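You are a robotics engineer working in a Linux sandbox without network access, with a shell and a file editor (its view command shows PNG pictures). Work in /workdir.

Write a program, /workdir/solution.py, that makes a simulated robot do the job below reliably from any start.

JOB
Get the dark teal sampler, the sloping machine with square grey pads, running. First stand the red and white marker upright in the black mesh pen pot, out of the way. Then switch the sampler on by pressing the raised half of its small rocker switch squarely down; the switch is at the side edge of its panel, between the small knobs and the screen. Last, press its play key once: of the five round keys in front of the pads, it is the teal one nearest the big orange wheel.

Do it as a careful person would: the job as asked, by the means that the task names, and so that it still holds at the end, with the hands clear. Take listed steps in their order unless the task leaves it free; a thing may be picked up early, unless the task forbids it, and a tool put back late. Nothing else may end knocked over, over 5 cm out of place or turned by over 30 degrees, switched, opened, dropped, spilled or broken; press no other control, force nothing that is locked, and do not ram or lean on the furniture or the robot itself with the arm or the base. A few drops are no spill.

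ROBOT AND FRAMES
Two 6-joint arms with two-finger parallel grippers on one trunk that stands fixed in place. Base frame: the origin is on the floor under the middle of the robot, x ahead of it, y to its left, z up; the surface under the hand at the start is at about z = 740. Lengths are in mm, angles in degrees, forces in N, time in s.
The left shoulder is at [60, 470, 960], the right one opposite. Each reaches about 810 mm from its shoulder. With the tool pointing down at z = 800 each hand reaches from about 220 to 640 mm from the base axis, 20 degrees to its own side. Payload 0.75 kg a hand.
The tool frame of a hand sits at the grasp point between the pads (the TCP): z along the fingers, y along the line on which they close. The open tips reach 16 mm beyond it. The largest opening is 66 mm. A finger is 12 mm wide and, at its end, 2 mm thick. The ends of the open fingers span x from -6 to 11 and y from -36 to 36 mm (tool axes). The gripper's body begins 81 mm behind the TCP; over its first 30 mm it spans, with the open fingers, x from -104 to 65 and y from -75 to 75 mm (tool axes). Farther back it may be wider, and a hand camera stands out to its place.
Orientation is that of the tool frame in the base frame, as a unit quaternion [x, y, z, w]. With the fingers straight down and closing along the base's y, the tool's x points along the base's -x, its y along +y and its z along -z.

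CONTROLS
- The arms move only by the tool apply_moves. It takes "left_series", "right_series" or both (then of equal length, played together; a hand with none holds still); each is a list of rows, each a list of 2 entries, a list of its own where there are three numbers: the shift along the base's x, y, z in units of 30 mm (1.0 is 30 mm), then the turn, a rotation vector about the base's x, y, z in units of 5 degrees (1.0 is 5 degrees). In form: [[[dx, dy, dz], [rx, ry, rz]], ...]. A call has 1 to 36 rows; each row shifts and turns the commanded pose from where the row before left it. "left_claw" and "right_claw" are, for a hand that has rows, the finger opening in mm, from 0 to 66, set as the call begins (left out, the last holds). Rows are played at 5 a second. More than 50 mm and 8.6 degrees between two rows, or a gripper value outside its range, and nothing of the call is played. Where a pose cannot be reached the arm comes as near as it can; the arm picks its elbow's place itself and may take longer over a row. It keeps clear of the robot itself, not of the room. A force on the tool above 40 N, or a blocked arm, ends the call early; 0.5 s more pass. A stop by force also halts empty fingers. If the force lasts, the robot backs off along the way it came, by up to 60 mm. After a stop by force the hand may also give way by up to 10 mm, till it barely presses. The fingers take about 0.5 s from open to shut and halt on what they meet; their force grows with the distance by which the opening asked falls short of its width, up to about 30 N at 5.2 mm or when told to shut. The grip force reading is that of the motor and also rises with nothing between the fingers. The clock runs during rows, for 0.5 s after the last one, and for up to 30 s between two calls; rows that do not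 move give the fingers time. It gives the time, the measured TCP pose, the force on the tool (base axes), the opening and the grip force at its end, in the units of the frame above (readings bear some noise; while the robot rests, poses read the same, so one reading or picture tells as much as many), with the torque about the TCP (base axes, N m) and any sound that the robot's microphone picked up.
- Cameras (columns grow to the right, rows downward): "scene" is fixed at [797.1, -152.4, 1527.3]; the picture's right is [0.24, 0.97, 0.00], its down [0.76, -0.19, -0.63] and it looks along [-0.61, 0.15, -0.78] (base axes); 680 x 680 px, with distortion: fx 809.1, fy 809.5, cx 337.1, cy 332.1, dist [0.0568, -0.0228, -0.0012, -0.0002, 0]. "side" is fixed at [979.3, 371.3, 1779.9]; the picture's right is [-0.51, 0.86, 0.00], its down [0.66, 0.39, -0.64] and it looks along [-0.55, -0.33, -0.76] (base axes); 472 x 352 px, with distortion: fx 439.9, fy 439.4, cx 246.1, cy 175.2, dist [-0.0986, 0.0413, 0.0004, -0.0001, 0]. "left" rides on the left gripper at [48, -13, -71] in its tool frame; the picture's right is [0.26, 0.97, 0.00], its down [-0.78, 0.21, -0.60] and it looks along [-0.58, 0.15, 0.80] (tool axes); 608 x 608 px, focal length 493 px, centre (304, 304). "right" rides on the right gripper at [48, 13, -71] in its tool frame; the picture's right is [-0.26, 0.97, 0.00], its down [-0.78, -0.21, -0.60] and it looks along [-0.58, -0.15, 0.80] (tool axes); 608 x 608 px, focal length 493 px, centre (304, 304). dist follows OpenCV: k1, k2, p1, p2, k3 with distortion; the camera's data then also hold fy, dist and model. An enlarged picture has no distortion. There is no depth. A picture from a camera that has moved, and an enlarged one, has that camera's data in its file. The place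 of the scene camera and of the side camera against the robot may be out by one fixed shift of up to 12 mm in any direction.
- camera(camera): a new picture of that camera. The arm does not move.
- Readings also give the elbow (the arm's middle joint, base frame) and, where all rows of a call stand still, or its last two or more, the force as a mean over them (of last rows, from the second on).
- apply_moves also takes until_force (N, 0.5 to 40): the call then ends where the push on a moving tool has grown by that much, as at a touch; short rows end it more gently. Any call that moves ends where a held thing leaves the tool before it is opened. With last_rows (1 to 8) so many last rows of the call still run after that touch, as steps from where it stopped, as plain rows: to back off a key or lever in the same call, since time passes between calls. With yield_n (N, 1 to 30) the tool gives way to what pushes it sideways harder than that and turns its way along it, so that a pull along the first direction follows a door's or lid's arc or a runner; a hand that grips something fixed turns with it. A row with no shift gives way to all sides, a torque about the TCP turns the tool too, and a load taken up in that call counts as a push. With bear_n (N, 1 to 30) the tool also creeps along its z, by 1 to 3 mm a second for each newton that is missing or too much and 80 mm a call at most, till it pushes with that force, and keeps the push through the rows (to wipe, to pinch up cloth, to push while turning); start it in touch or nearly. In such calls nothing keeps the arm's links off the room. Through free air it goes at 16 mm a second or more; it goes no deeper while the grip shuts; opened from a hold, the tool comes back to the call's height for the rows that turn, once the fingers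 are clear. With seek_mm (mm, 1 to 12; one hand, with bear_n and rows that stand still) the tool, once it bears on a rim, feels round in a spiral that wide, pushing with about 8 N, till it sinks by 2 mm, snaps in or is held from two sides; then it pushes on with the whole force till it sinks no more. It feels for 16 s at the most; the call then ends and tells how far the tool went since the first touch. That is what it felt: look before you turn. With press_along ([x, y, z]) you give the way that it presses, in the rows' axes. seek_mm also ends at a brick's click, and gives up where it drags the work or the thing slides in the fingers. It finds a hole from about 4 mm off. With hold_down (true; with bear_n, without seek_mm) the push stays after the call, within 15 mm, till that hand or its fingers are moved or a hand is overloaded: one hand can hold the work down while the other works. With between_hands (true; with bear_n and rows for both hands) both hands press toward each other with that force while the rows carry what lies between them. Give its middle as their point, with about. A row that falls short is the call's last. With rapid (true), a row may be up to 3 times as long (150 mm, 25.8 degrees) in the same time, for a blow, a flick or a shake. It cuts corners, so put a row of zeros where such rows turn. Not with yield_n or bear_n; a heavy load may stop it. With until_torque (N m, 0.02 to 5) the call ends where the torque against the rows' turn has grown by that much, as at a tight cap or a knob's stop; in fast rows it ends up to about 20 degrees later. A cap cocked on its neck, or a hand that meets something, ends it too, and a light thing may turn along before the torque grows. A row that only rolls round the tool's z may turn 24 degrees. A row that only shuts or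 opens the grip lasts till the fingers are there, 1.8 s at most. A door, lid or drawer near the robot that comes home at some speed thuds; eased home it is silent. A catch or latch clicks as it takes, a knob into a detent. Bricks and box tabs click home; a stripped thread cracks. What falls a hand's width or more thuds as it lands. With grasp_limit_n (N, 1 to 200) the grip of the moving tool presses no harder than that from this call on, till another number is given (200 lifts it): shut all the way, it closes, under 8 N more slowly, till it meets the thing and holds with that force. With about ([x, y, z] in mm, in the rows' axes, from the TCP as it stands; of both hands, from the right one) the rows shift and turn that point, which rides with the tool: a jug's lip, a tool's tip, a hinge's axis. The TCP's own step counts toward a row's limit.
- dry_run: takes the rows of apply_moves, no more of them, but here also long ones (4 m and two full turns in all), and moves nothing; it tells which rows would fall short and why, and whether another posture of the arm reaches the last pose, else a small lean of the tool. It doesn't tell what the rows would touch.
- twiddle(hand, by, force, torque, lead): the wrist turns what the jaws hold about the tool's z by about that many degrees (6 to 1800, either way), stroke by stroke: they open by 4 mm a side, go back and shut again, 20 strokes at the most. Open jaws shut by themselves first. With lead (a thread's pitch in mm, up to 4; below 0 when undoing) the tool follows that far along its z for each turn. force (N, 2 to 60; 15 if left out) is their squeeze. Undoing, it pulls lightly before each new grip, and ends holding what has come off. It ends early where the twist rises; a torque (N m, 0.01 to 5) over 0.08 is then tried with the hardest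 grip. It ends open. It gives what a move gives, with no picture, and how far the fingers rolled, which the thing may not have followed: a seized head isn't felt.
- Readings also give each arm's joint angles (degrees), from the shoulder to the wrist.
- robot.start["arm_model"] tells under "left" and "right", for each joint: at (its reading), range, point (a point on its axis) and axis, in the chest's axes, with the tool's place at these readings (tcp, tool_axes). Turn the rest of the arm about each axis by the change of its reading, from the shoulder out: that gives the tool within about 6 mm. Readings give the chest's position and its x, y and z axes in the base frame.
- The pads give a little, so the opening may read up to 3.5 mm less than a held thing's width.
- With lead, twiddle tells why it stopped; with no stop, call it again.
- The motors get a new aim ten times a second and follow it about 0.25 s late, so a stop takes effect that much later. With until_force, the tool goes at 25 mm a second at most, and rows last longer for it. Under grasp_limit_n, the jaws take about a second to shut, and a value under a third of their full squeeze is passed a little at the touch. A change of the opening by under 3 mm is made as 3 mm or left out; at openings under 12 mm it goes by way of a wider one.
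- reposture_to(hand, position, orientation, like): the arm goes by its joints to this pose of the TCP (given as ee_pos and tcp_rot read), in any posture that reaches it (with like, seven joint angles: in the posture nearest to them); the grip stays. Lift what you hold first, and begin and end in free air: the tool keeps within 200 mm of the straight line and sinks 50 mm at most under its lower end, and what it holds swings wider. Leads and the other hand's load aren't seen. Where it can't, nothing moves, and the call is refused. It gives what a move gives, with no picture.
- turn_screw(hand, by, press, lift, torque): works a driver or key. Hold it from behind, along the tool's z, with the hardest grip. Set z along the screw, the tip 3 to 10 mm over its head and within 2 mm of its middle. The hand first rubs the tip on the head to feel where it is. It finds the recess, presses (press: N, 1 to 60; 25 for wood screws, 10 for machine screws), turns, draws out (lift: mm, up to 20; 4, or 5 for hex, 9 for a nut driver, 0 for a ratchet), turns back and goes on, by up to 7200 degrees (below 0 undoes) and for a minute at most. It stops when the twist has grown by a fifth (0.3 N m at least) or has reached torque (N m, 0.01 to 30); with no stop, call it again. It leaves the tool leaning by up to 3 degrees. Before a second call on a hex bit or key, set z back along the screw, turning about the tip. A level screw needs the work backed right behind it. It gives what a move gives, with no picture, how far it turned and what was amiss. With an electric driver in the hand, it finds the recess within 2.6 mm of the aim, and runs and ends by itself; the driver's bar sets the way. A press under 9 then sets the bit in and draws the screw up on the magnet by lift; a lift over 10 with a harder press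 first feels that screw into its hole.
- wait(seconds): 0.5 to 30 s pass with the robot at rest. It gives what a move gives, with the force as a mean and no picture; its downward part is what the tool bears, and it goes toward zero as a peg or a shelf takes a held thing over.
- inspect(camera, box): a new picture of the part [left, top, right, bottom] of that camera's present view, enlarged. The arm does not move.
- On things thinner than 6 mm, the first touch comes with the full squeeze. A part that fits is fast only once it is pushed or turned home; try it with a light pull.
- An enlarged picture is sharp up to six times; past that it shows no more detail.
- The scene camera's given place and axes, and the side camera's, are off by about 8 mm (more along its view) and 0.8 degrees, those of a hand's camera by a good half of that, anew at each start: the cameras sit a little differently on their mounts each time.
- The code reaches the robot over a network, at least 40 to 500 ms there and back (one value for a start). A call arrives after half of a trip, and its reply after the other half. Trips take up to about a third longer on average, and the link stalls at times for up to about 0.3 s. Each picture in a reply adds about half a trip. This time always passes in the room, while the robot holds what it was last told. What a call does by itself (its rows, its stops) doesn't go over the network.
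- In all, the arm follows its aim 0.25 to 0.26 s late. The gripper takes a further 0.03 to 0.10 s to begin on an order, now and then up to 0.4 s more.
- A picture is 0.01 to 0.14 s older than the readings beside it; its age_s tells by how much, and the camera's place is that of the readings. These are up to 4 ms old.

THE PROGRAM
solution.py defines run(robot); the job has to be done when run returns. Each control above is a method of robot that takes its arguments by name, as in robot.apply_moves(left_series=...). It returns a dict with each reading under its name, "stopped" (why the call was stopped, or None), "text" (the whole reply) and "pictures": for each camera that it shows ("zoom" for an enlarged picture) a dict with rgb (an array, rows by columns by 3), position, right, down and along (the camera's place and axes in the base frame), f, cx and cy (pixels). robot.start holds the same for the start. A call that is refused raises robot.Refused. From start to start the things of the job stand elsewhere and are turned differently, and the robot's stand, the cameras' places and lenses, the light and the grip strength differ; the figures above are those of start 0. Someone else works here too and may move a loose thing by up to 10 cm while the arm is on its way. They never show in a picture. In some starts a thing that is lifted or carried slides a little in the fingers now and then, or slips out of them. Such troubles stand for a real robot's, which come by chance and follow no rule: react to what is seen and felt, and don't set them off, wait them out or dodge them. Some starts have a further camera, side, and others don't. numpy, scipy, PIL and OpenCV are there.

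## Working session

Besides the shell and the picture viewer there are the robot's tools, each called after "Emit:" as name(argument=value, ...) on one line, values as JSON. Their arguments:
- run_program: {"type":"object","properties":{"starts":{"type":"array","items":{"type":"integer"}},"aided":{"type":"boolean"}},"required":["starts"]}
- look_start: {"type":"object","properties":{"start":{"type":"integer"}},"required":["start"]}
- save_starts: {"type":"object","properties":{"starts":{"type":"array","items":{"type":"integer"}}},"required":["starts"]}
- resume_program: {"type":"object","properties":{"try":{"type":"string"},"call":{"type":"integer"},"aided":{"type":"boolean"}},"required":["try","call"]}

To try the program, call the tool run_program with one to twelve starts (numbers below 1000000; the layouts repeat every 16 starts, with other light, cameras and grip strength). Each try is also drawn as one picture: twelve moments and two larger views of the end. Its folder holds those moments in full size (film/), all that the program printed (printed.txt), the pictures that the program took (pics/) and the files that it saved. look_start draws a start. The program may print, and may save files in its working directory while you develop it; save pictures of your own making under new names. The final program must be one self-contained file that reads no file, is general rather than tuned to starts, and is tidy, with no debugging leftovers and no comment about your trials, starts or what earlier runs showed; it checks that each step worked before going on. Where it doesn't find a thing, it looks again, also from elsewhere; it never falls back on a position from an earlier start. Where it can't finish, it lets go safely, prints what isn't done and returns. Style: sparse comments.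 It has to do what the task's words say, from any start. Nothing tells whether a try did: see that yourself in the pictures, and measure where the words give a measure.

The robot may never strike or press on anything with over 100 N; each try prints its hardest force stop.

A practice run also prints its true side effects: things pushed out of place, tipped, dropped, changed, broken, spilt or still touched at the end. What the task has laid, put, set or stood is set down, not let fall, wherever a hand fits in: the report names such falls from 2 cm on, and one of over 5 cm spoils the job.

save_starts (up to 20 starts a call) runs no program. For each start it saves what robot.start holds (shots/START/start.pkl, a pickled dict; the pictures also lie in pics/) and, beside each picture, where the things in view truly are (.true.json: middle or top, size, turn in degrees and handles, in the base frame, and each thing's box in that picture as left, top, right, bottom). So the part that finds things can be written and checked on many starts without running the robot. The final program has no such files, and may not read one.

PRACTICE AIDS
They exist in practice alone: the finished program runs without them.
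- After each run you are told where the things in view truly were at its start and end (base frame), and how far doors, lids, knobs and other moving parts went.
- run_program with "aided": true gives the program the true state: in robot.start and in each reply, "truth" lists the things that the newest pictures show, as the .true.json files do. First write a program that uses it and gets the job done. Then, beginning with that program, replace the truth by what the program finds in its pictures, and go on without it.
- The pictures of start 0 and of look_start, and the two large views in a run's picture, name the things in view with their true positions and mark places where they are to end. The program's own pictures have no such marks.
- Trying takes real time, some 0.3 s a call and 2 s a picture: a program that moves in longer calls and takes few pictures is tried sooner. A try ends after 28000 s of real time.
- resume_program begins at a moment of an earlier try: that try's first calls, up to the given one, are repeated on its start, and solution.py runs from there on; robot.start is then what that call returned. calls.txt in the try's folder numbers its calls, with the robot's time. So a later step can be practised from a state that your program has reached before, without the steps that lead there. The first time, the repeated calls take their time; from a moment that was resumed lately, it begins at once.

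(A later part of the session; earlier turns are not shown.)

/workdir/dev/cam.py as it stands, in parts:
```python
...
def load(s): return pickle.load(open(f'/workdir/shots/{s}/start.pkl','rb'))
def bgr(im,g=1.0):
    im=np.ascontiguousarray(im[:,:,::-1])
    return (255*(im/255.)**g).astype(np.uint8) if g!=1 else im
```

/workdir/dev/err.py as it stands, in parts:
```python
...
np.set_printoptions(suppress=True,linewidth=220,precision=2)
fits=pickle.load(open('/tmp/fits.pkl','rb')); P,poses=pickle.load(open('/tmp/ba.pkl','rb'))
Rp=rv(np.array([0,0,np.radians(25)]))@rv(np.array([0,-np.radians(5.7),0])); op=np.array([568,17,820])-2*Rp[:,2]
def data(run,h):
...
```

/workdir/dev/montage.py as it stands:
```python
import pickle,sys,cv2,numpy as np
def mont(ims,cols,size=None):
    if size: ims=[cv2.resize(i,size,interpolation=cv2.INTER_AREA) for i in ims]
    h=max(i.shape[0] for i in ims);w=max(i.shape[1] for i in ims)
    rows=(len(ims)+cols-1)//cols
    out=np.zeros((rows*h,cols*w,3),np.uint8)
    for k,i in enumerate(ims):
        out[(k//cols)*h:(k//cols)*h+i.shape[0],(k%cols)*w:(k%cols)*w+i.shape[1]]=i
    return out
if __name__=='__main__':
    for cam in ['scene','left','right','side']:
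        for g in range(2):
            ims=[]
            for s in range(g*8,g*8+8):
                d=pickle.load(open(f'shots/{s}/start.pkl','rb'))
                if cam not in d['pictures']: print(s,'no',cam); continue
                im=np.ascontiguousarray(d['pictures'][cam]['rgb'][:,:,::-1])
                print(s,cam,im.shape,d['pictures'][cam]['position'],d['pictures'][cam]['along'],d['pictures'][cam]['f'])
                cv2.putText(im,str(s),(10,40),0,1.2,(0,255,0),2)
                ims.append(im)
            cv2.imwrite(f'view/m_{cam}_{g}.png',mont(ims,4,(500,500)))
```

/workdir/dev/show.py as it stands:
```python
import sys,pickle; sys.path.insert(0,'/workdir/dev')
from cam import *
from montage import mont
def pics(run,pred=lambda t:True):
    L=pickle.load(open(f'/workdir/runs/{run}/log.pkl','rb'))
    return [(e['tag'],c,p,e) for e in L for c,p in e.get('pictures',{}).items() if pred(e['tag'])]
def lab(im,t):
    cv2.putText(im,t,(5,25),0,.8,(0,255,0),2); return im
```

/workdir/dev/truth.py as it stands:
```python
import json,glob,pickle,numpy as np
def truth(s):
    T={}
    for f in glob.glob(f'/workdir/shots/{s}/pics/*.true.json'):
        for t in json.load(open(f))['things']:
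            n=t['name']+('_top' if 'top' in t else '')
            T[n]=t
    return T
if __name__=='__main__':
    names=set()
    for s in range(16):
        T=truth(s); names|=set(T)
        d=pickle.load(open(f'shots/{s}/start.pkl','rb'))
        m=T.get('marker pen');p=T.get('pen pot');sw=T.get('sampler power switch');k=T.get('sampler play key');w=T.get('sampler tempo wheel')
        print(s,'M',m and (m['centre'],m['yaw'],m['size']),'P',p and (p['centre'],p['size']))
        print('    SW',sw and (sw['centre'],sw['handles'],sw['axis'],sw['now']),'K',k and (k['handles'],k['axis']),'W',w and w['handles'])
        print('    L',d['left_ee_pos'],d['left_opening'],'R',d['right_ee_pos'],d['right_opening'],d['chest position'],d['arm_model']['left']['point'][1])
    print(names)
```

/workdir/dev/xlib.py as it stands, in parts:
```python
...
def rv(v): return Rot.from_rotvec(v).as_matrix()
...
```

Emit:
run_program(starts=[1], aided=true)

```text
start 1: the program ran to its end; ended at 78 s after 53 calls; force stops 0; side effects: none; picture: runs/007_start1/film.png
truly, at the start (base frame, mm): marker pen middle [346.0, 64.0, 749.0], turned 50.0 degrees; pen pot top [265.0, 255.0, 744.0], turned 27.0 degrees; sampler power switch middle [618.0, 17.0, 822.0], turned to -12.0 degrees (shut -12.0, open 12.0); sampler play key middle [564.0, -196.0, 807.0], slid to -0.0 (shut 0.0, open 2.0); pen pot middle [265.0, 255.0, 789.0], turned 27.0 degrees; sampler tempo wheel middle [514.0, -50.0, 814.0], turned to 90.0 degrees (shut 0.0, open 270.0); sampler bar key middle [516.0, -96.0, 806.0], slid to -0.0 (shut 0.0, open 2.0); sampler step key middle [525.0, -116.0, 806.0], slid to -0.0 (shut 0.0, open 2.0); sampler tap key middle [535.0, -136.0, 806.0],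 slid to -0.0 (shut 0.0, open 2.0); sampler loop key middle [539.0, -85.0, 808.0], slid to -0.0 (shut 0.0, open 2.0); sampler undo key middle [544.0, -156.0, 806.0], slid to -0.0 (shut 0.0, open 2.0); sampler song key middle [549.0, -105.0, 808.0], slid to -0.0 (shut 0.0, open 2.0); sampler trim key middle [558.0, -125.0, 808.0], slid to -0.0 (shut 0.0, open 2.0); sampler load key middle [567.0, -145.0, 808.0], slid to -0.0 (shut 0.0, open 2.0); sampler record gain knob middle [563.0, -9.0, 823.0], turned to 135.0 degrees (shut 0.0, open 270.0); sampler volume knob middle [579.0, -42.0, 823.0], turned to 135.0 degrees (shut 0.0, open 270.0)
truly, at the end (base frame, mm): marker pen middle [346.0, 64.0, 749.0], turned 50.0 degrees; pen pot top [265.0, 255.0, 744.0], turned 27.0 degrees; sampler power switch middle [618.0, 17.0, 822.0], turned to -12.0 degrees (shut -12.0, open 12.0); sampler play key middle [564.0, -196.0, 807.0], slid to -0.0 (shut 0.0, open 2.0); sampler step key middle [525.0, -116.0, 806.0], slid to -0.0 (shut 0.0, open 2.0); sampler bar key middle [516.0, -96.0, 806.0], slid to -0.0 (shut 0.0, open 2.0); sampler tap key middle [535.0, -136.0, 806.0], slid to -0.0 (shut 0.0, open 2.0); sampler undo key middle [544.0, -156.0, 806.0], slid to -0.0 (shut 0.0, open 2.0); sampler tempo wheel middle [514.0, -50.0, 814.0], turned to 90.0 degrees (shut 0.0, open 270.0); sampler song key middle [549.0, -105.0, 808.0], slid to -0.0 (shut 0.0, open 2.0); sampler loop key middle [539.0, -85.0, 808.0], slid to -0.0 (shut 0.0, open 2.0); sampler trim key middle [558.0, -125.0, 808.0], slid to -0.0 (shut 0.0, open 2.0); sampler load key middle [567.0, -145.0, 808.0], slid to -0.0 (shut 0.0, open 2.0); sampler stop key middle [581.0, -232.0, 807.0], slid to -0.0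 (shut 0.0, open 2.0); sampler record key middle [597.0, -268.0, 807.0], slid to -0.0 (shut 0.0, open 2.0); sampler pad one middle [609.0, -175.0, 812.0], slid to -0.0 (shut 0.0, open 2.0)
truly, parts that move: sampler power switch turns from -12 (shut) to 12 (open) degrees: -12 at the start, -12 to -12 on the way, -12 at the end; sampler play key slides from 0 (shut) to 2 (open) mm: -0 at the start, -0 to -0 on the way, -0 at the end; sampler tempo wheel turns from 0 (shut) to 270 (open) degrees: 90 at the start, 90 to 90 on the way, 90 at the end; sampler bar key slides from 0 (shut) to 2 (open) mm: -0 at the start, -0 to -0 on the way, -0 at the end; sampler step key slides from 0 (shut) to 2 (open) mm: -0 at the start, -0 to -0 on the way, -0 at the end; sampler tap key slides from 0 (shut) to 2 (open) mm: -0 at the start, -0 to -0 on the way, -0 at the end; sampler loop key slides from 0 (shut) to 2 (open) mm: -0 at the start, -0 to -0 on the way, -0 at the end; sampler undo key slides from 0 (shut) to 2 (open) mm: -0 at the start, -0 to -0 on the way, -0 at the end
  2.27  0.88 -0.79] [ 0.61 -1.29 -0.23 -1.37  0.02  1.69]
  1.2 [ 0.63 -0.47  1.62  2.48  1.03 -0.36] [ 0.57 -1.67 -0.42 -1.28  0.17  1.56]
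  1.5 [ 0.92 -0.34  2.21  2.9   0.99 -0.07] [ 0.58 -1.84 -0.71 -1.4   0.51  1.57]
  1.8 [ 1.14 -0.34  2.23  3.29  1.79  0.08] [ 0.66 -2.14 -0.43 -1.49  0.01  1.72]
  2.1 [1.52 0.06 2.76 3.42 1.88 0.55] [ 0.58 -2.04 -0.66 -1.32  0.22  1.55]
[1.59 0.24 2.95 3.36 1.86 0.65]
stopped in row 13 (right hand): the force on the tool changed by as much as was asked; the commanded pose now lies on the row's line, as far along as the tool got | ['clock: 64.2', 'right_ee_pos: [330.9, -202.4, 756.2]', 'right_tcp_rot: [-0.001, 1.0, 0.008, 0.003]', 'right_force: [-2.6, -1.7, -0.1]', 'right_moment: [0.24, -0.29, 0.07]', 'right_opening: 0.0', 'right_grip_force: 23.3', 'right_joint angles: [44.4, 28.7, 0.0, 114.0, 0.8, 36.5, 43.6]', 'right_elbow: [199.9, -333.2, 1195.1]', "right joints allow a turn about the tool's z of: [130.0, -220.0]", "stopped in row 13 (right hand): the force on the tool changed by as much as was asked; the commanded pose now lies on the row's line, as far along as the tool got"] [ 330.9 -202.4  756.2] True
[ 330.9 -202.4  756.2] [-2.4, -2.4, -0.2]
[ 327.9 -205.2  756.4] [4.0, 3.5, -9.3]
[ 328.  -205.1  766.3] [3.9, 3.7, -10.3]
[ 327.5 -205.5  776.3] [2.6, 2.5, -10.6]
stopped in row 10 (right hand): the force on the tool changed by as much as was asked; the commanded pose now lies on the row's line, as far along as the tool got | ['clock: 71.8', 'right_ee_pos: [332.5, -201.0, 756.4]', 'right_tcp_rot: [-0.001, 1.0, 0.01, 0.005]', 'right_force: [0.3, 2.1, 2.1]', 'right_moment: [0.06, -0.21, 0.04]', 'right_opening: 0.0', 'right_grip_force: 22.6', 'right_joint angles: [44.4, 28.7, 0.0, 113.9, 0.8, 36.1, 43.6]', 'right_elbow: [200.0, -333.1, 1194.1]', "right joints allow a turn about the tool's z of: [130.0, -220.0]", "stopped in row 10 (right hand): the force on the tool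 changed by as much as was asked; the commanded pose now lies on the row's line, as far along as the tool got"] [ 332.5 -201.   756.4] True
[ 331.3 -202.1  756.3] [-1.9, -1.2, -1.6]
[ 328.  -205.1  756.4] [2.3, 2.7, -10.1]
[ 327.6 -205.5  766. ] [0.9, 0.6, -8.8]
[ 327.3 -205.7  776.4] [0.1, 0.8, -10.3]
78.0 [325.8, -205.0, 882.1] [0.0, 1.0, -0.016, -0.018] clock: 78.0
left_ee_pos: [331.3, 400.5, 1102.4]
left_tcp_rot: [-0.002, 1.0, -0.006, -0.005]
left_force: [-0.3, 0.9, -0.9]
left_moment: [-0.04, -0.08, -0.03]
left_opening: 66.0
left_grip_force: 0.1
lef
```

```bash
cd /workdir; head -45 runs/007_start1/printed.txt | cut -c1-300
```

```text
right hand would fall short: row 2 (row 2: the arm is stretched; short by 269.0 mm and 0.0 degrees; no clear posture reaches the last pose from here)
  0.5 [-0.14  0.57  1.41  2.09 -0.16 -1.21] [ 0.64  0.07 -0.91 -1.59  0.66  1.71]
  1.0 [ 0.28  0.51  1.57  2.82  0.64 -0.88] [ 0.72 -0.49 -0.57 -1.82  0.36  1.88]
  1.5 [ 0.86  0.5   2.15  3.15  1.13 -0.09] [ 0.64 -1.   -0.65 -1.65  0.37  1.59]
  2.0 [1.5  0.43 2.41 3.1  1.76 0.82] [ 0.5  -1.57 -0.41 -1.1   0.24  1.18]
  2.5 [1.97 0.49 3.22 3.59 1.99 1.19] [ 0.53 -2.01 -0.72 -1.09  0.51  1.31]
  3.0 [2.42 0.9  3.66 4.26 2.46 1.65] [ 0.58 -2.1  -0.66 -1.26  0.54  1.35]
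  3.5 [2.97 1.29 4.   4.62 3.09 2.25] [ 0.53 -2.21 -0.5  -1.12  0.41  1.25]
  4.0 [3.47 1.81 4.43 5.12 3.57 2.71] [ 0.53 -2.19 -0.43 -1.12  0.43  1.29]
  3.5 [3.35 1.98 4.73 4.96 3.18 2.48] [ 0.15 -1.52 -1.23 -1.46  0.32  1.02]
  3.0 [2.74 2.   4.17 4.72 3.16 1.8 ] [ 0.26 -1.   -1.17 -1.72 -0.16  1.2 ]
  2.5 [2.13 1.99 3.86 4.4  2.51 0.97] [ 0.37 -0.51 -1.36 -1.9  -0.01  1.53]
  2.0 [1.65 2.02 3.44 3.74 2.1  0.44] [ 0.35  0.02 -1.44 -1.74 -0.1   1.56]
  1.5 [ 1.15  1.98  2.6   3.34  1.92 -0.1 ] [ 0.35  0.48 -1.1  -1.84 -0.42  1.6 ]
  1.0 [ 0.65  1.71  2.57  3.01  1.07 -0.69] [ 0.35  0.71 -1.57 -2.01 -0.07  1.69]
  0.5 [ 0.13  1.25  2.23  2.57  0.37 -1.23] [ 0.37  0.75 -1.73 -2.07  0.13  1.73]
  0.0 [-0.36  0.75  1.56  2.08 -0.14 -1.8 ] [ 0.36  0.75 -1.56 -2.08  0.14  1.8 ]
 -0.5 [-0.85 -0.14  0.39  1.81 -0.14 -2.48] [ 0.35  0.36 -0.89 -2.31 -0.36  1.98]
 -1.0 [-1.41 -0.45  0.29  1.48 -0.85 -3.09] [ 0.41  0.55 -1.29 -2.48 -0.15  2.09]
 -1.5 [-1.79 -0.88 -0.35  0.35 -1.38 -3.03] [ 0.29  0.62 -1.15 -1.85 -0.12  1.53]
 -2.0 [-2.29 -1.41 -0.87  0.01 -1.52 -3.63] [ 0.29  0.59 -1.13 -2.01 -0.48  1.63]
 -2.5 [-2.86 -1.91 -1.22 -0.3  -2.2  -4.25] [ 0.36  0.59 -1.28 -2.2  -0.3   1.75]
 -3.0 [-3.37 -2.72 -2.33 -0.7  -2.29 -4.88] [ 0.37  0.28 -0.67 -2.3  -0.71  1.88]
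 -3.0 [-3.41 -2.74 -2.39 -0.64 -2.28 -5.  ] [ 0.41  0.26 -0.61 -2.36 -0.72  2.  ]
 -3.0 [-3.46 -2.79 -2.47 -0.6  -2.26 -5.07] [ 0.46  0.21 -0.53 -2.4  -0.74  2.07]
 -3.0 [-3.46 -2.76 -2.39 -0.65 -2.41 -5.04] [ 0.46  0.24 -0.61 -2.35 -0.59  2.04]
  0.0 [-0.6  -2.29  0.38  1.59 -0.3  -1.66] [ 0.6  -2.29 -0.38 -1.59  0.3   1.66]
  2.0 [ 1.31 -0.53  1.75  3.91  2.22 -0.14] [ 0.69 -2.53  0.25 -1.91 -0.22  2.14]
  0.0 [-0.33 -0.42  0.68  1.91  0.74 -1.55] [ 0.33 -0.42 -0.68 -1.91 -0.74  1.55]
  0.3 [-0.26 -0.39  0.63  1.72  0.56 -1.33] [ 0.56 -0.69 -0.33 -1.42 -0.26  1.63]
  0.6 [ 0.01 -0.38  0.9   2.09  0.52 -1.19] [ 0.59 -0.98 -0.3  -1.49  0.08  1.79]
  0.9 [ 0.29 -0.39  1.13  2.27  0.88 -0.79] [ 0.61 -1.29 -0.23 -1.37  0.02  1.69]
  1.2 [ 0.63 -0.47  1.62  2.48  1.03 -0.36] [ 0.57 -1.67 -0.42 -1.28  0.17  1.56]
  1.5 [ 0.92 -0.34  2.21  2.9   0.99 -0.07] [ 0.58 -1.84 -0.71 -1.4   0.51  1.57]
  1.8 [ 1.14 -0.34  2.23  3.29  1.79  0.08] [ 0.66 -2.14 -0.43 -1.49  0.01  1.72]
  2.1 [1.52 0.06 2.76 3.42 1.88 0.55] [ 0.58 -2.04 -0.66 -1.32  0.22  1.55]
[1.59 0.24 2.95 3.36 1.86 0.65]
stopped in row 13 (right hand): the force on the tool changed by as much as was asked; the commanded pose now lies on the row's line, as far along as the tool got | ['clock: 64.2', 'right_ee_pos: [330.9, -202.4, 756.2]', 'right_tcp_rot: [-0.001, 1.0, 0.008, 0.003]', 'right_force: [-2.6, -1.7, -0.1]'
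[ 330.9 -202.4  756.2] [-2.4, -2.4, -0.2]
[ 327.9 -205.2  756.4] [4.0, 3.5, -9.3]
[ 328.  -205.1  766.3] [3.9, 3.7, -10.3]
[ 327.5 -205.5  776.3] [2.6, 2.5, -10.6]
stopped in row 10 (right hand): the force on the tool changed by as much as was asked; the commanded pose now lies on the row's line, as far along as the tool got | ['clock: 71.8', 'right_ee_pos: [332.5, -201.0, 756.4]', 'right_tcp_rot: [-0.001, 1.0, 0.01, 0.005]', 'right_force: [0.3, 2.1, 2.1]', 'r
[ 331.3 -202.1  756.3] [-1.9, -1.2, -1.6]
[ 328.  -205.1  756.4] [2.3, 2.7, -10.1]
```

```bash
cd /workdir; python3 - <<'E'
import sys; sys.path.insert(0,'dev')
from show import *
P={t:p for t,c,p,e in pics('006_start0')}
ims=[lab(bgr(P[t]['rgb'][130:430],.55),t) for t in('rclaw66','rclaw35','rclaw0','lclaw66','lclaw35','lclaw0')]
a=mont(ims,3)
fits=pickle.load(open('/tmp/fits.pkl','rb')); Pp,poses=pickle.load(open('/tmp/ba.pkl','rb'))
cand=[]
for f,(R,t) in zip(fits,poses):
    p=f[3]; c=R@[0,0,6]+t; uv=c[:2]/c[2]*p['f']+304; eye=-R.T@t
    if c[2]<215 and 170<uv[0]<440 and 40<uv[1]<560: cand.append((f,R,t,uv,c[2],eye))
ims=[]
for f,R,t,uv,z,eye in cand[::max(1,len(cand)//6)][:6]:
    p=f[3]; r=28*p['f']/z; M=np.array([[152/r,0,152-uv[0]*152/r],[0,152/r,152-uv[1]*152/r]])
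    im=bgr(cv2.warpAffine(p['rgb'],M,(304,304),flags=cv2.INTER_CUBIC),.45)
    from kin import rv
    Rr=rv(np.array([0,np.radians(-12),0]))
    X=np.array([[-11,-6.5,5],[11,-6.5,5],[11,6.5,5],[-11,6.5,5]])@Rr.T+[0,0,2]
    c=X@R.T+t; q=(c[:,:2]/c[:,2:]*p['f']+304)@M[:,:2].T+M[:,2]
    for k in q: cv2.circle(im,tuple(k.round().astype(int)),2,(0,255,0),-1)
    cv2.putText(im,str(eye.round()),(3,15),0,.5,(0,255,0)); ims.append(im)
b=mont(ims,6); out=np.zeros((a.shape[0]+304,1824,3),np.uint8); out[:600]=a; out[600:,:b.shape[1]]=b
cv2.imwrite('view/a.png',out)
E
```

```text
(no output)
```

View /workdir/view/a.png

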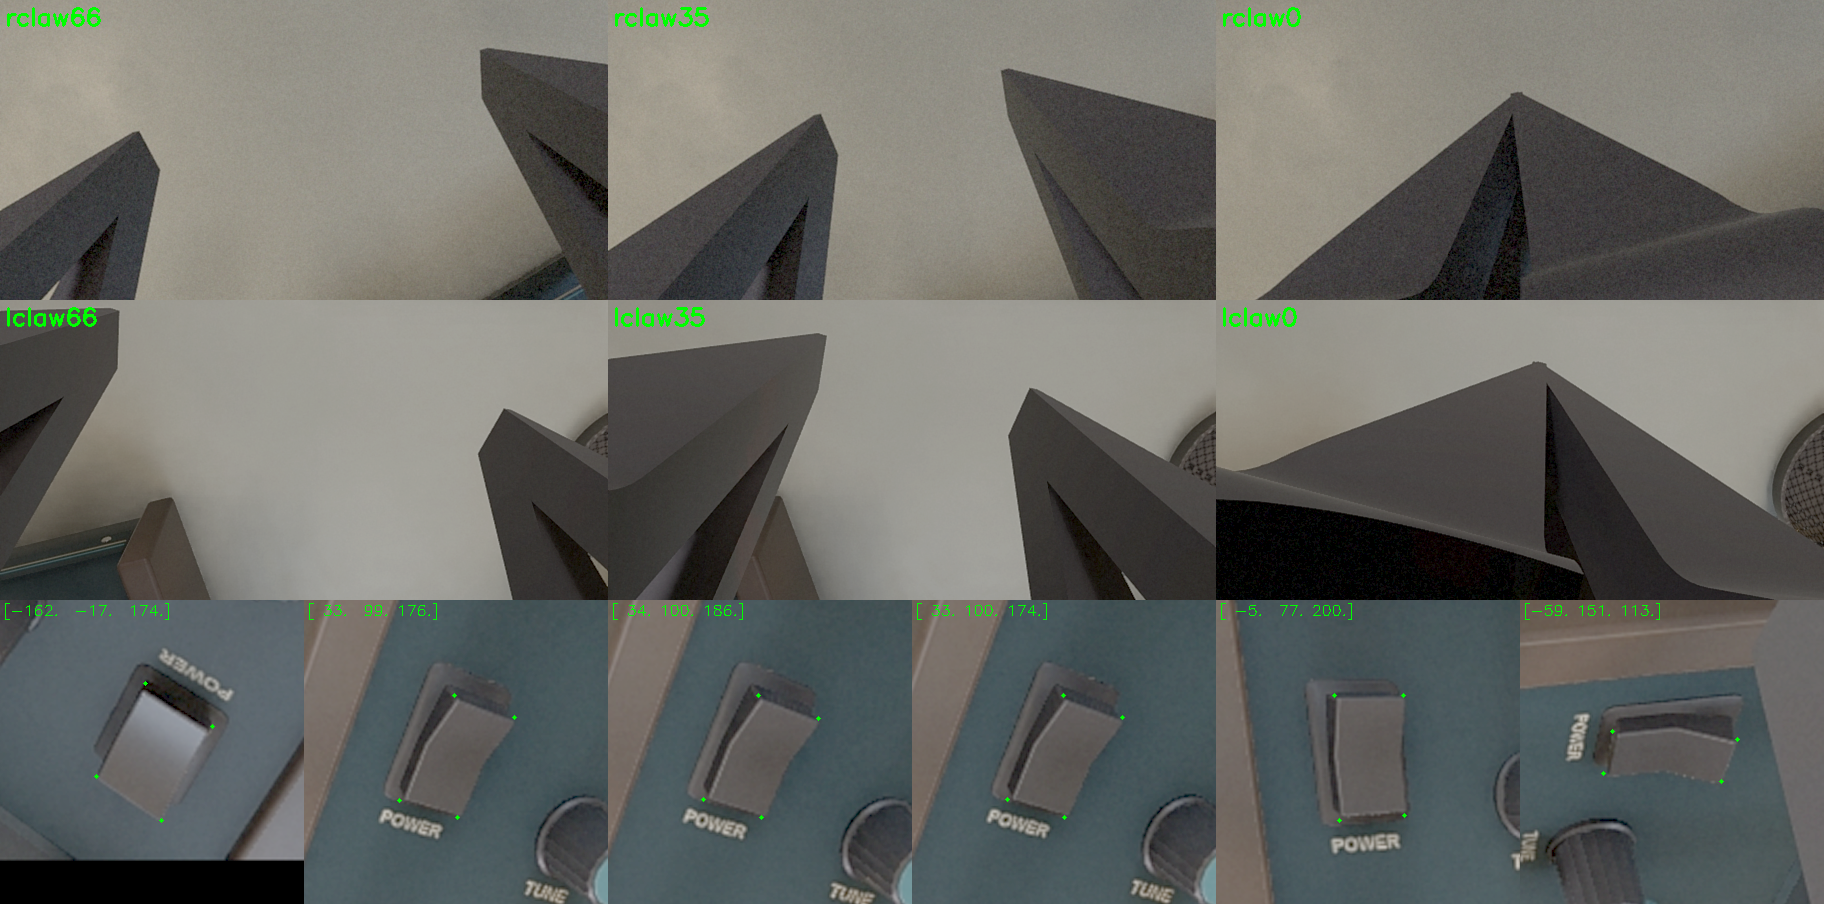

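```bash
cd /workdir/dev; cat > fing.py <<'E'
from err import *
def segs(m):
    xa,xb,za,ya,xc,yc,xd,yd=m
    return np.array([[(xa,ya,za),(xc,yc,-4)],[(xa,0,za),(xb,0,za)],[(xb,0,za),(xd,yd,-14)]],float)
def pts(m,op,side):
    S=segs(m).copy(); S[...,1]=(S[...,1]+op/2)*side
    f=np.linspace(.1,.9,9)[None,:,None]
    P=S[:,:1]*(1-f)+S[:,1:]*f; D=np.broadcast_to(S[:,1:]-S[:,:1],P.shape)
    return P.reshape(-1,3),D.reshape(-1,3)
def mount(p,e,h):
    Rt=Rot.from_quat(e[h+'_tcp_rot']).as_matrix(); pt=np.array(e[h+'_ee_pos'])
    return Rt.T@Rw(p),Rt.T@(p['position']-pt)
def pr(P,Rm,pm,x):
    c=(P-pm-x[3:])@(rv(np.radians(x[:3]))@Rm); return c[:,:2]/c[:,2:]*492.6+304
def meas(g,m,op,side,Rm,pm,x,reach):
    P,D=pts(m,op,side); uv=pr(P,Rm,pm,x); t=pr(P+D*.01,Rm,pm,x)-uv; t/=np.linalg.norm(t,axis=1)[:,None]
    n=np.c_[t[:,1],-t[:,0]]; inside=pr(np.array([[2,side*(op/2+4),-4]]),Rm,pm,x)
    n*=np.sign(((uv-inside)*n).sum(1))[:,None]
    s=np.arange(-reach,reach+.1,.25)
    def samp(d):
        q=(uv[:,None]+(s+d)[None,:,None]*n[:,None]).astype(np.float32); return cv2.remap(g,q[...,0],q[...,1],cv2.INTER_LINEAR,borderMode=cv2.BORDER_REPLICATE)
    G=samp(1.2)-samp(-1.2); i=G.argmax(1)
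    ok=(G.max(1)>12)&(i>0)&(i<len(s)-1)&(uv>4).all(1)&(uv<603).all(1)
    return ok,uv+s[i][:,None]*n,n
if __name__=='__main__':
    V=[]
    for t,c,p,e in pics('006_start0',lambda t:'claw' in t):
        op=e[c+'_opening']; print(t,op,end='; ')
        if op<15: continue
        V.append((c,op,cv2.GaussianBlur(p['rgb'].astype(np.float32).mean(2),(0,0),1),*mount(p,e,c)))
    D0=data('005_start0','left'); print([(d['tag']) for d in D0 if np.linalg.norm(d['pc']-d['Rc']@d['Rm'].T@d['pm']-d['pt'])>15])
    prior={'right':np.array([.07,.05,.79,1.27,.05,3.54]),'left':np.array([-.08,.02,1.2,0,0,0.])}
    W={'right':np.array([20,20,3,10,10,10.]),'left':np.array([20,20,3,.01,.01,.01])}
    y=np.r_[6,-6,16,2,12,8,-15,2,prior['right'],prior['left']]
    X=lambda y,c:y[8:14] if c=='right' else y[14:20]
    for reach in(30,25,12,6,3,3):
        M=[(c,op,side,Rm,pm,*meas(g,y[:8],op,side,Rm,pm,X(y,c),reach)) for c,op,g,Rm,pm in V for side in(1,-1)]
        def res(y):
            r=[((pr(pts(y[:8],op,side)[0],Rm,pm,X(y,c))-uv)*n).sum(1)[ok] for c,op,side,Rm,pm,ok,uv,n in M]
            return np.r_[np.concatenate(r),(X(y,'right')-prior['right'])*W['right'],(X(y,'left')-prior['left'])*W['left']]
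        s=least_squares(res,y,loss='soft_l1'); y=s.x; print(reach,len(s.fun),np.median(np.abs(s.fun)).round(2),y)
E
python3 fing.py
```

```text
rclaw66 66.0; rclaw50 49.9; rclaw35 35.1; rclaw20 20.0; rclaw8 8.1; rclaw0 0.0; rclaw66 66.0; lclaw66 66.0; lclaw50 49.9; lclaw35 35.1; lclaw20 20.0; lclaw8 8.1; lclaw0 0.0; lclaw66 66.0; ['l3', 'l4', 'l6', 'l7', 'l8d', 'l10', 'l12', 'l15', 'l16u', 'l16d']
30 446 0.66 [  8.47  -1.34  15.05   1.98  12.4   10.11 -12.53   3.03   0.43   0.06   0.22   1.27   0.1    3.53  -0.02   0.02   0.23  -7.99   1.52   9.71]
25 547 0.51 [  8.1   -1.65  15.4    2.45  11.94  10.97 -12.34   2.94   0.54   0.05   0.16   1.27   0.18   3.54   0.29   0.02   0.07  -8.25   1.73   9.55]
12 537 0.51 [  8.03  -1.68  15.4    2.61  12.03  10.79 -12.36   2.95   0.53   0.05   0.14   1.27   0.15   3.54   0.27   0.02   0.09  -8.25   1.73   9.55]
6 536 0.51 [  8.05  -1.68  15.4    2.57  12.02  10.84 -12.31   2.94   0.53   0.05   0.15   1.27   0.15   3.54   0.32   0.02   0.1   -8.25   1.8    9.55]
3 536 0.5 [  8.04  -1.69  15.4    2.59  12.03  10.8  -12.32   2.94   0.53   0.05   0.15   1.27   0.15   3.54   0.3    0.02   0.1   -8.25   1.77   9.55]
3 536 0.5 [  8.06  -1.69  15.4    2.55  12.    10.88 -12.33   2.95   0.53   0.05   0.15   1.27   0.15   3.54   0.29   0.02   0.09  -8.25   1.76   9.54]
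```

```bash
cd /workdir/dev; python3 - <<'E'
import re
s=open('fing.py').read()
s=s.replace("xa,xb,za,ya,xc,yc,xd,yd=m","xa,xb,za,ya,xc,yc,xd,yd,y0,y1,zb=m").replace("[(xa,0,za),(xb,0,za)],[(xb,0,za)","[(xa,y0,za),(xb,y1,zb)],[(xb,y1,zb)")
s=s.replace("y[8:14]","y[11:17]").replace("y[14:20]","y[17:23]").replace("y[:8]","y[:11]").replace("12,8,-15,2,","12,8,-15,2,0,0,16,")
s=s.replace("[20,20,3,10,10,10.]","[20,20,.1,10,10,10.]").replace("[20,20,3,.01","[20,20,.1,.01").replace("np.array([.07,.05,.79,1.27,.05,3.54])","np.array([.07,.05,.15,1.4,-.5,3.54])")
s=s.replace("(X(y,'right')-prior['right'])*W['right']","(y[10]-y[2])*3,(y[8]-y[9])*1,(X(y,'right')-prior['right'])*W['right']").replace("loss='soft_l1'","loss='linear' if reach<5 else 'soft_l1'")
s+='''
    for c,op,side,Rm,pm,ok,uv,n in M[:2]+M[4:6]+M[10:12]: print(c,op,side,(((pr(pts(y[:11],op,side)[0],Rm,pm,X(y,c))-uv)*n).sum(1)*ok)[::2].round(1))
'''
open('fing.py','w').write(s)
E
python3 fing.py | tail -8; python3 - <<'E'
from err import *
for d in data('005_start0','left'):
    R=d['Rc']@d['Rm'].T; p=d['pc']-R@(d['pm']+[-8,1.7,10]); print(d['tag'],(p-d['pt']).round(),end='; ')
E
```

```text
3 538 0.57 [  8.15  -1.45  15.36   2.64  12.14  10.79 -12.34   2.96  -0.04  -0.1   15.31   0.25   0.05  -0.05   1.4   -0.45   3.54   0.06   0.02  -0.03  -8.24   1.38   9.81]
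3 538 0.53 [  8.15  -1.45  15.33   2.66  12.17  10.75 -12.36   2.96  -0.05  -0.1   15.31   0.25   0.05  -0.05   1.4   -0.46   3.54   0.06   0.02  -0.01  -8.24   1.39   9.82]
right 66.0 1 [-0.3 -0.5 -0.3 -0.3 -0.2  0.   0.  -0.  -0.  -0.   0.2  0.3  0.3  0. ]
right 66.0 -1 [-0.3 -0.5 -0.5 -0.5 -0.2 -0.7 -0.5 -0.5 -0.2  0.2  0.   0.   0.3  0.3]
right 35.1 1 [ 0.5  0.5  0.2  0.2  0.5 -1.2 -1.2 -1.5 -1.5 -1.3 -1.3 -1.3 -1.2 -1.2]
right 35.1 -1 [-1.  -1.3 -1.  -0.5 -1.   0.3  0.5  0.3  0.5  1.2  1.3  1.3  1.   1.3]
left 66.0 1 [ 0.8  1.1  1.6  0.   0.   0.2  0.5  0.2  0.2 -1.1 -0.8 -0.8 -0.5 -0.5]
left 66.0 -1 [-0.3  0.2  0.2  0.5  0.  -0.  -0.3 -0.3 -0.1 -0.  -0.5 -0.5 -0.7 -1.2]
l0 [-0. -3. -1.]; l1 [ 0. -3.  0.]; l2 [-1. -3. -2.]; l3 [-19.  39.  -1.]; l4u [ 0. -2.  0.]; l4d [ 0. -2. -0.]; l4 [-1. -1. -3.]; l5 [ 0. -1. -1.]; l6 [-0. -2. -1.]; l7 [ 0. -2. -1.]; l8u [ 0. -2. -1.]; l8d [-0. -2. -1.]; l8 [ 0. -2. -0.]; l9 [-0. -4.  1.]; l10 [-1. -1. -3.]; l11 [ 0. -4.  2.]; l12u [ 0. -3.  2.]; l12d [ 0. -3.  2.]; l12 [-1. -1. -3.]; l13 [-0. -1. -1.]; l14 [-1. -1. -1.]; l15 [-1. -2. -3.]; l16u [-1. -2. -3.]; l16d [-1. -1. -3.]; l16 [-0. -2. -1.]; l17 [ 0. -2. -1.]; 
```

```bash
mkdir -p /workdir/src; cd /workdir/src; cat > 10_base.py <<'E'
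"""Stand the marker in the pen pot, switch the sampler on and press its play key.

Lengths are in mm and angles in radians. Each arm calibrates its joints and its camera on
the sampler's panel and on its own fingertips, and then works from what that camera sees.
"""
from itertools import product

import cv2
import numpy as np
from scipy.optimize import least_squares
from scipy.spatial import cKDTree
from scipy.spatial.transform import Rotation

DEG = np.pi / 180
UP = np.array([0.0, 0.0, 1.0])
TABLE_GUESS = 740.0

MARKER_LENGTH, MARKER_RADIUS = 135.0, 9.0
POT_RADIUS, POT_HEIGHT, POT_FLOOR = 40.0, 98.0, 4.0
GLASS_RADIUS, GLASS_HEIGHT = 45.0, 120.0

# Panel frame: origin on the panel under the switch, x to the screen, z out of the panel.
PANEL_SLOPE, PANEL_HEIGHT = 5.75 * DEG, 78.0
ROCKER = np.array([6.0, 0.0, 8.0])
PLAY_KEY = np.array([-140.0, -170.0, 5.4])
PALE, TEAL, ORANGE = 0, 1, 2
# x, y, half width, corner radius, foot z, top z, colour
CONTROLS = np.array(
    [(-141, y, 5.8, 5.8, 0.4, 3.3, PALE) for y in (-59, -81, -103, -125)]
    + [(-115, y, 5.6, 5.6, 0.4, 3.3, TEAL) for y in (-59, -81, -103, -125)]
    + [(5, y, 5.6, 5.6, 0.5, 3.4, TEAL) for y in (-72, -98, -124)]
    + [(-140, -170 - 40 * i, 8.75, 8.75, 0.3, 5.35, colour)
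       for i, colour in enumerate((TEAL, PALE, ORANGE, PALE, TEAL))]
    + [(x, -170 - 40 * i, 16.45, 8.7, 0.3, 6.0, PALE) for x in (0, -45, -90) for i in range(5)]
    + [(x, y, 6.65, 6.65, 20.8, 20.8, TEAL) for x, y in ((-60, 0), (-60, -37), (-10, -37))]
    + [(-123, -17, 15.55, 15.55, 16.9, 16.9, ORANGE)], float)
CONTROL_CENTRES = np.c_[CONTROLS[:, :2], CONTROLS[:, 4:6].mean(1)]


class Unfinished(Exception):
    """A step that cannot be completed."""


def unit(v):
    v = np.asarray(v, float)
    return v / np.linalg.norm(v, axis=-1, keepdims=True)


def rot(vector):
    return cv2.Rodrigues(np.asarray(vector, float))[0]


def rotvec(matrix):
    return Rotation.from_matrix(matrix).as_rotvec()


def heading(angle):
    return np.stack([np.cos(angle), np.sin(angle), np.zeros_like(angle, dtype=float)], -1)


def frame(z, x):
    """Axes with the given z, and x as near to the given one as it can be."""
    z = unit(z)
    x = unit(x - z * (x @ z))
    return np.c_[x, np.cross(z, x), z]


def panel_axes(yaw):
    return rot(yaw * UP) @ rot([0, -PANEL_SLOPE, 0])


def sample(image, uv):
    """Bilinear values of an image at pixel places of any shape; NaN outside it."""
    flat = np.nan_to_num(uv.reshape(-1, 2), nan=-9).clip(-9, 9999).astype(np.float32)
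    rows = np.resize(flat, (len(flat) // 1024 + 1, 1024, 2))
    values = cv2.remap(image, rows, None, cv2.INTER_LINEAR, borderValue=(np.nan,) * 4)
    return values.reshape(-1, *image.shape[2:])[:len(flat)].reshape(uv.shape[:-1] + image.shape[2:])


class View:
    """A picture with its camera's place and lens."""

    def __init__(self, picture):
        self.rgb = np.asarray(picture["rgb"])[..., :3].astype(np.float32)
        self.position = np.array(picture["position"], float)
        self.axes = Rotation.from_matrix(np.c_[picture["right"], picture["down"], picture["along"]]).as_matrix()
        self.f = picture["f"]
        self.lens = np.array([[self.f, 0, picture["cx"]], [0, picture.get("fy", self.f), picture["cy"]], [0, 0, 1]])
        self.dist = np.array(picture.get("dist", np.zeros(5)), float)
        self.colour = cv2.GaussianBlur(self.rgb, (0, 0), 1.0)
        self.tone = np.log(self.colour @ np.float32([0.25, 0.5, 0.25]) + 8)

    def pixels(self, local):
        with np.errstate(all="ignore"):
            n = local[..., :2] / local[..., 2:]
            r2 = (n ** 2).sum(-1, keepdims=True)
            n = np.where((local[..., 2:] > 1) & (r2 < 1.5), n * (1 + self.dist[0] * r2 + self.dist[1] * r2 ** 2), np.nan)
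        return n * np.diag(self.lens)[:2] + self.lens[:2, 2]

    def project(self, points):
        return self.pixels((points - self.position) @ self.axes)

    def at(self, image, points):
        return sample(image, self.project(points))

    def rays(self, uv):
        n = cv2.undistortPoints(np.array(uv, float).reshape(-1, 1, 2), self.lens, self.dist)[:, 0]
        return unit(np.c_[n, np.ones(len(n))] @ self.axes.T)

    def red(self):
        r, g, b = self.colour.transpose(2, 0, 1) + 4
        return ((r > 1.6 * g) & (r > 1.6 * b) & (g < 1.45 * b) & (r > 30)).astype(np.float32)

    def yellow(self):
        r, g, b = self.colour.transpose(2, 0, 1) + 4
        return ((g > 1.7 * b) & (r < 1.4 * g) & (r > 0.9 * g) & (g > 50)).astype(np.float32)
E
cat > 30_things.py <<'E'


# ---------------------------------------------------------------- loose things

def table_grid(step, z):
    x, y = np.meshgrid(np.arange(130, 760, step), np.arange(-650, 650, step), indexing="ij")
    return np.stack([x, y, np.full(x.shape, z)], -1).astype(float)


def patches(view, mask, z, step, least):
    """The mask's connected patches as points on a level plane, of at least that area."""
    grid = table_grid(step, z)
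    flat = (view.at(mask, grid) > 0.5).astype(np.uint8)
    flat = cv2.morphologyEx(flat, cv2.MORPH_CLOSE, np.ones((4, 4), np.uint8), anchor=(1, 1))
    count, labels, stats, _ = cv2.connectedComponentsWithStats(flat)
    return [grid[labels == i] for i in range(1, count) if stats[i, 4] * step ** 2 >= least]


def find_marker(view, table):
    """Centre and capward direction of the marker where it lies whole in view, else None."""
    reds = [p for p in patches(view, view.red(), table + MARKER_RADIUS, 1.5, 50) if len(p) < 1100]
    best, best_misfit = None, np.inf
    for cap, tail in product(reds, reds):
        apart = cap.mean(0) - tail.mean(0)
        if len(cap) < max(1.3 * len(tail), 180) or not 85 < np.linalg.norm(apart) < 128:
            continue
        axis = unit(apart)
        across = np.cross(UP, axis)
        top, collar = np.percentile(cap @ axis, (99, 1))
        bottom = np.percentile(tail @ axis, 2)
        centre = cap.mean(0) + axis * ((top + bottom) / 2 - cap.mean(0) @ axis)
        barrel = view.at(view.colour, centre + np.arange(-45, 10, 4)[:, None] * axis)
        lid = view.at(view.colour, cap)
        white = np.nan_to_num(barrel[:, 1] / np.nanmedian(lid[:, 1])) > 1.7
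        misfit = max(abs(top - bottom - MARKER_LENGTH) / 20, abs(top - collar - 48) / 16,
                     abs(np.std(cap @ across) - 5.5) / 4)
        if white.mean() > 0.7 and misfit < min(1, best_misfit):
            best, best_misfit = (centre, axis), misfit
    return best


def cap_hints(view, table):
    """Places of red patches about as large as the marker's cap."""
    return [p.mean(0) for p in patches(view, view.red(), table + MARKER_RADIUS, 1.5, 300) if len(p) < 800]


def find_glass(view, table):
    for patch in sorted(patches(view, view.yellow(), table + 45, 3, 3500), key=len):
        spread = np.sqrt(np.linalg.eigvalsh(np.cov(patch[:, :2].T)))
        if 13 < spread[0] < 28 and spread[1] < 42:
            return patch.mean(0)
    return None


def pot_score(view, places):
    """How much a dark rim over a dark base, with see-through mesh between, shows at each place."""
    ring = heading(np.arange(28) * np.pi / 14)
    rim = places[:, None] + (POT_HEIGHT - 1.5) * UP
    inner, wire, outer = (view.at(view.tone, rim + r * ring) for r in (33, 38.5, 44))
    base, around = (view.at(view.tone, places[:, None] + 3 * UP + r * ring) for r in (27, 44))
    edge = np.nan_to_num(np.clip(outer - wire, -0.3, 0.4)).mean(1) / 0.4
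    mesh = np.nan_to_num(np.clip(np.minimum(inner, outer) - wire, 0, 0.25)).mean(1) / 0.25
    dark = np.nan_to_num(np.clip(around - base, -0.3, 0.5)).mean(1) / 0.5
    return np.cbrt(edge.clip(0) * mesh * dark.clip(0))


def find_pot(view, table, near=None, within=130):
    """Foot of the pot's axis and the score of that place."""
    places = table_grid(4, table).reshape(-1, 3)
    if near is not None:
        places = places[np.linalg.norm((places - near)[:, :2], axis=1) < within]
    places = places[view.at(view.tone, places) < np.percentile(view.tone, 85) - 0.3]
    if not len(places):
        return None, 0.0
    rough = places[np.argsort(-pot_score(view, places))[:40]]
    fine = np.array([(x, y, 0) for x in range(-3, 4) for y in range(-3, 4)])
    places = (rough[:, None] + fine).reshape(-1, 3)
    score = pot_score(view, places)
    return places[score.argmax()], float(score.max())
E
cd /workdir; cat > dev/t2.py <<'E'
import sys,time; sys.path.insert(0,'/workdir/dev')
exec(open('/workdir/src/10_base.py').read()+open('/workdir/src/30_things.py').read())
from truth import truth
from cam import load
np.set_printoptions(suppress=True,precision=0)
S=list(range(32))+[36,52,68,84]
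TT={}
for s in S: TT.setdefault(s%16,{}).update(truth(s))
t0=time.time()
for s in S:
    d=load(s); T=TT[s%16]; out=f'{s:2d}'
    for c in('scene','side','left','right'):
        v=View(d['pictures'][c]); m=find_marker(v,740); p,sc=find_pot(v,740); g=find_glass(v,740)
        G=T.get('drinking glass',{}).get('centre')
        if not G: 
            sw=np.array(T['sampler power switch']['centre']); G=sw+(rot(-UP*np.pi/4) if s%16==4 else np.eye(3))@[-102,219,0]
        e=lambda a,b:'%3.0f'%np.linalg.norm((a-b)[:2])
        out+=' | '+('M'+e(m[0],T['marker pen']['centre'])+'/%3.0f'%((np.degrees(np.arctan2(m[1][1],m[1][0]))-T['marker pen']['yaw']+180)%360-180) if m else '  h%d    '%len(cap_hints(v,740)))
        out+=' P'+(e(p,T['pen pot']['centre']) if p is not None else '  -')+' %.2f'%sc+(' G'+e(g,G) if g is not None else '     ')
    print(out)
print(time.time()-t0)
E
python3 dev/t2.py
```

```text
 0 | M 16/  0 P 16 0.71 G 17 |   h1     P  9 0.52 G 23 |   h2     P 15 0.59      |   h0     P533 0.33     
 1 | M 15/  1 P 12 0.61 G 31 |   h1     P429 0.40 G389 | M  6/ -3 P  8 0.75      |   h0     P748 0.30     
 2 | M 20/ -1 P 23 0.75 G  5 |   h1     P 10 0.42 G 12 |   h0     P  3 0.68      |   h0     P572 0.37     
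 3 | M 18/ -0 P  6 0.50 G  8 | M 12/ -1 P 19 0.55 G 11 |   h2     P442 0.27      |   h0     P370 0.31     
 4 | M  0/ -0 P  5 0.56 G  5 |   h1     P  7 0.49 G 14 |   h0     P627 0.26      |   h0     P325 0.31     
 5 |   h1     P 16 0.57 G  6 |   h1     P 18 0.52 G389 |   h1     P 43 0.51      |   h0     P460 0.39     
 6 | M 11/ -0 P 14 0.46 G 19 |   h2     P423 0.39 G 11 |   h0     P347 0.28      |   h0     P373 0.32     
 7 | M 14/ -0 P 23 0.46 G 13 |   h1     P  8 0.40 G 34 | M 10/ -0 P357 0.35      |   h0     P466 0.32     
 8 |   h1     P 18 0.74 G381 |   h1     P  7 0.60 G 20 |   h1     P223 0.38      |   h0     P346 0.28     
 9 | M 10/  0 P 11 0.75      |   h1     P 19 0.61 G  3 |   h0     P 21 0.72      |   h0     P501 0.29     
10 | M  8/ -1 P 13 0.48 G  7 | M 17/ -1 P 26 0.42 G  7 |   h1     P444 0.29      |   h0     P517 0.29     
11 | M 22/ -1 P 27 0.43 G 14 | M 12/ -0 P 15 0.74 G 13 | M 20/ -1 P 25 0.45      |   h0     P460 0.33     
12 | M  9/  1 P 16 0.60 G  5 |   h1     P 23 0.50      |   h0     P525 0.39      |   h0     P610 0.39     
13 | M 30/  0 P 30 0.71 G 35 |   h1     P 13 0.49 G416 |   h1     P 11 0.77      |   h0     P497 0.32     
14 |   h1     P 16 0.65 G 24 |   h1     P  8 0.54 G 13 |   h2     P 10 0.46      |   h0     P652 0.30     
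15 | M 13/  0 P 12 0.75 G 21 |   h1     P333 0.34 G 32 |   h1     P  9 0.60      |   h0     P343 0.32     
16 | M 15/ -1 P 18 0.59 G375 | M 17/ -1 P 16 0.69      |   h1     P444 0.40 G  8 |   h0     P427 0.32     
17 | M 10/ -0 P 11 0.52 G 19 |   h2     P463 0.38 G390 | M  5/ -3 P  7 0.74      |   h0     P740 0.30     
18 | M  9/ -1 P  8 0.68 G 16 | M  7/ -0 P  6 0.61 G 20 |   h2     P 15 0.69 G 33 |   h0     P492 0.40     
19 | M 20/ -1 P 13 0.65 G 32 |   h1     P363 0.32 G 26 |   h0     P461 0.30      |   h0     P376 0.33     
20 | M 10/  0 P  9 0.76 G 18 | M  7/  0 P 19 0.40 G  8 |   h1     P 27 0.50      |   h0     P331 0.33 G 41
21 | M 13/ -0 P  6 0.61 G 26 |   h1     P  1 0.68      | M 40/ -2 P 53 0.42      |   h0     P414 0.31     
22 | M  2/  1 P  9 0.40 G 16 |   h1     P  8 0.39 G 20 |   h2     P355 0.28      |   h0     P365 0.32     
23 | M 32/  1 P 38 0.67 G379 |   h1     P  9 0.24 G405 | M  8/ -1 P529 0.39      |   h1     P600 0.36     
24 | M 20/  0 P 20 0.68 G 12 | M  4/ -0 P 14 0.47 G375 |   h1     P225 0.28      |   h0     P358 0.33     
25 |   h1     P  9 0.50 G  9 | M 18/ -1 P 21 0.68      |   h0     P 19 0.69      |   h0     P505 0.33     
26 | M  5/ -1 P 17 0.44 G 16 |   h1     P397 0.34 G432 |   h3     P  9 0.44      |   h0     P695 0.32     
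27 | M 11/ -0 P 11 0.71 G 12 |   h2     P 33 0.36 G364 |   h0     P 17 0.38      |   h0     P475 0.36     
28 | M 16/  1 P 18 0.59 G 18 |   h1     P 22 0.45 G 13 |   h1     P  8 0.53      |   h0     P533 0.34     
29 | M 16/ -1 P398 0.33 G 23 |   h1     P 16 0.50 G421 |   h1     P 10 0.71      |   h1     P460 0.31     
30 | M  5/ -1 P  8 0.70 G 14 |   h1     P  5 0.66 G 20 |   h1     P 14 0.30      |   h0     P341 0.32     
31 | M 27/  0 P 35 0.71 G383 |   h1     P 14 0.58 G 14 |   h1     P 12 0.52      | M 28/  3 P610 0.32     
36 | M 31/  1 P 34 0.49 G 15 |   h1     P  4 0.55 G 17 |   h0     P601 0.28      |   h0     P300 0.29     
52 | M 13/  2 P  9 0.44      |   h1     P617 0.20 G 26 |   h1     P 35 0.69      |   h0     P358 0.36     
68 | M 11/  0 P  9 0.66 G 15 |   h1     P 19 0.43 G  8 |   h1     P 34 0.73      |   h0     P310 0.33     
84 | M 11/  0 P  7 0.57 G 27 |   h1     P602 0.31 G  6 |   h0     P395 0.25      |   h0     P373 0.28     
31.26363182067871
```

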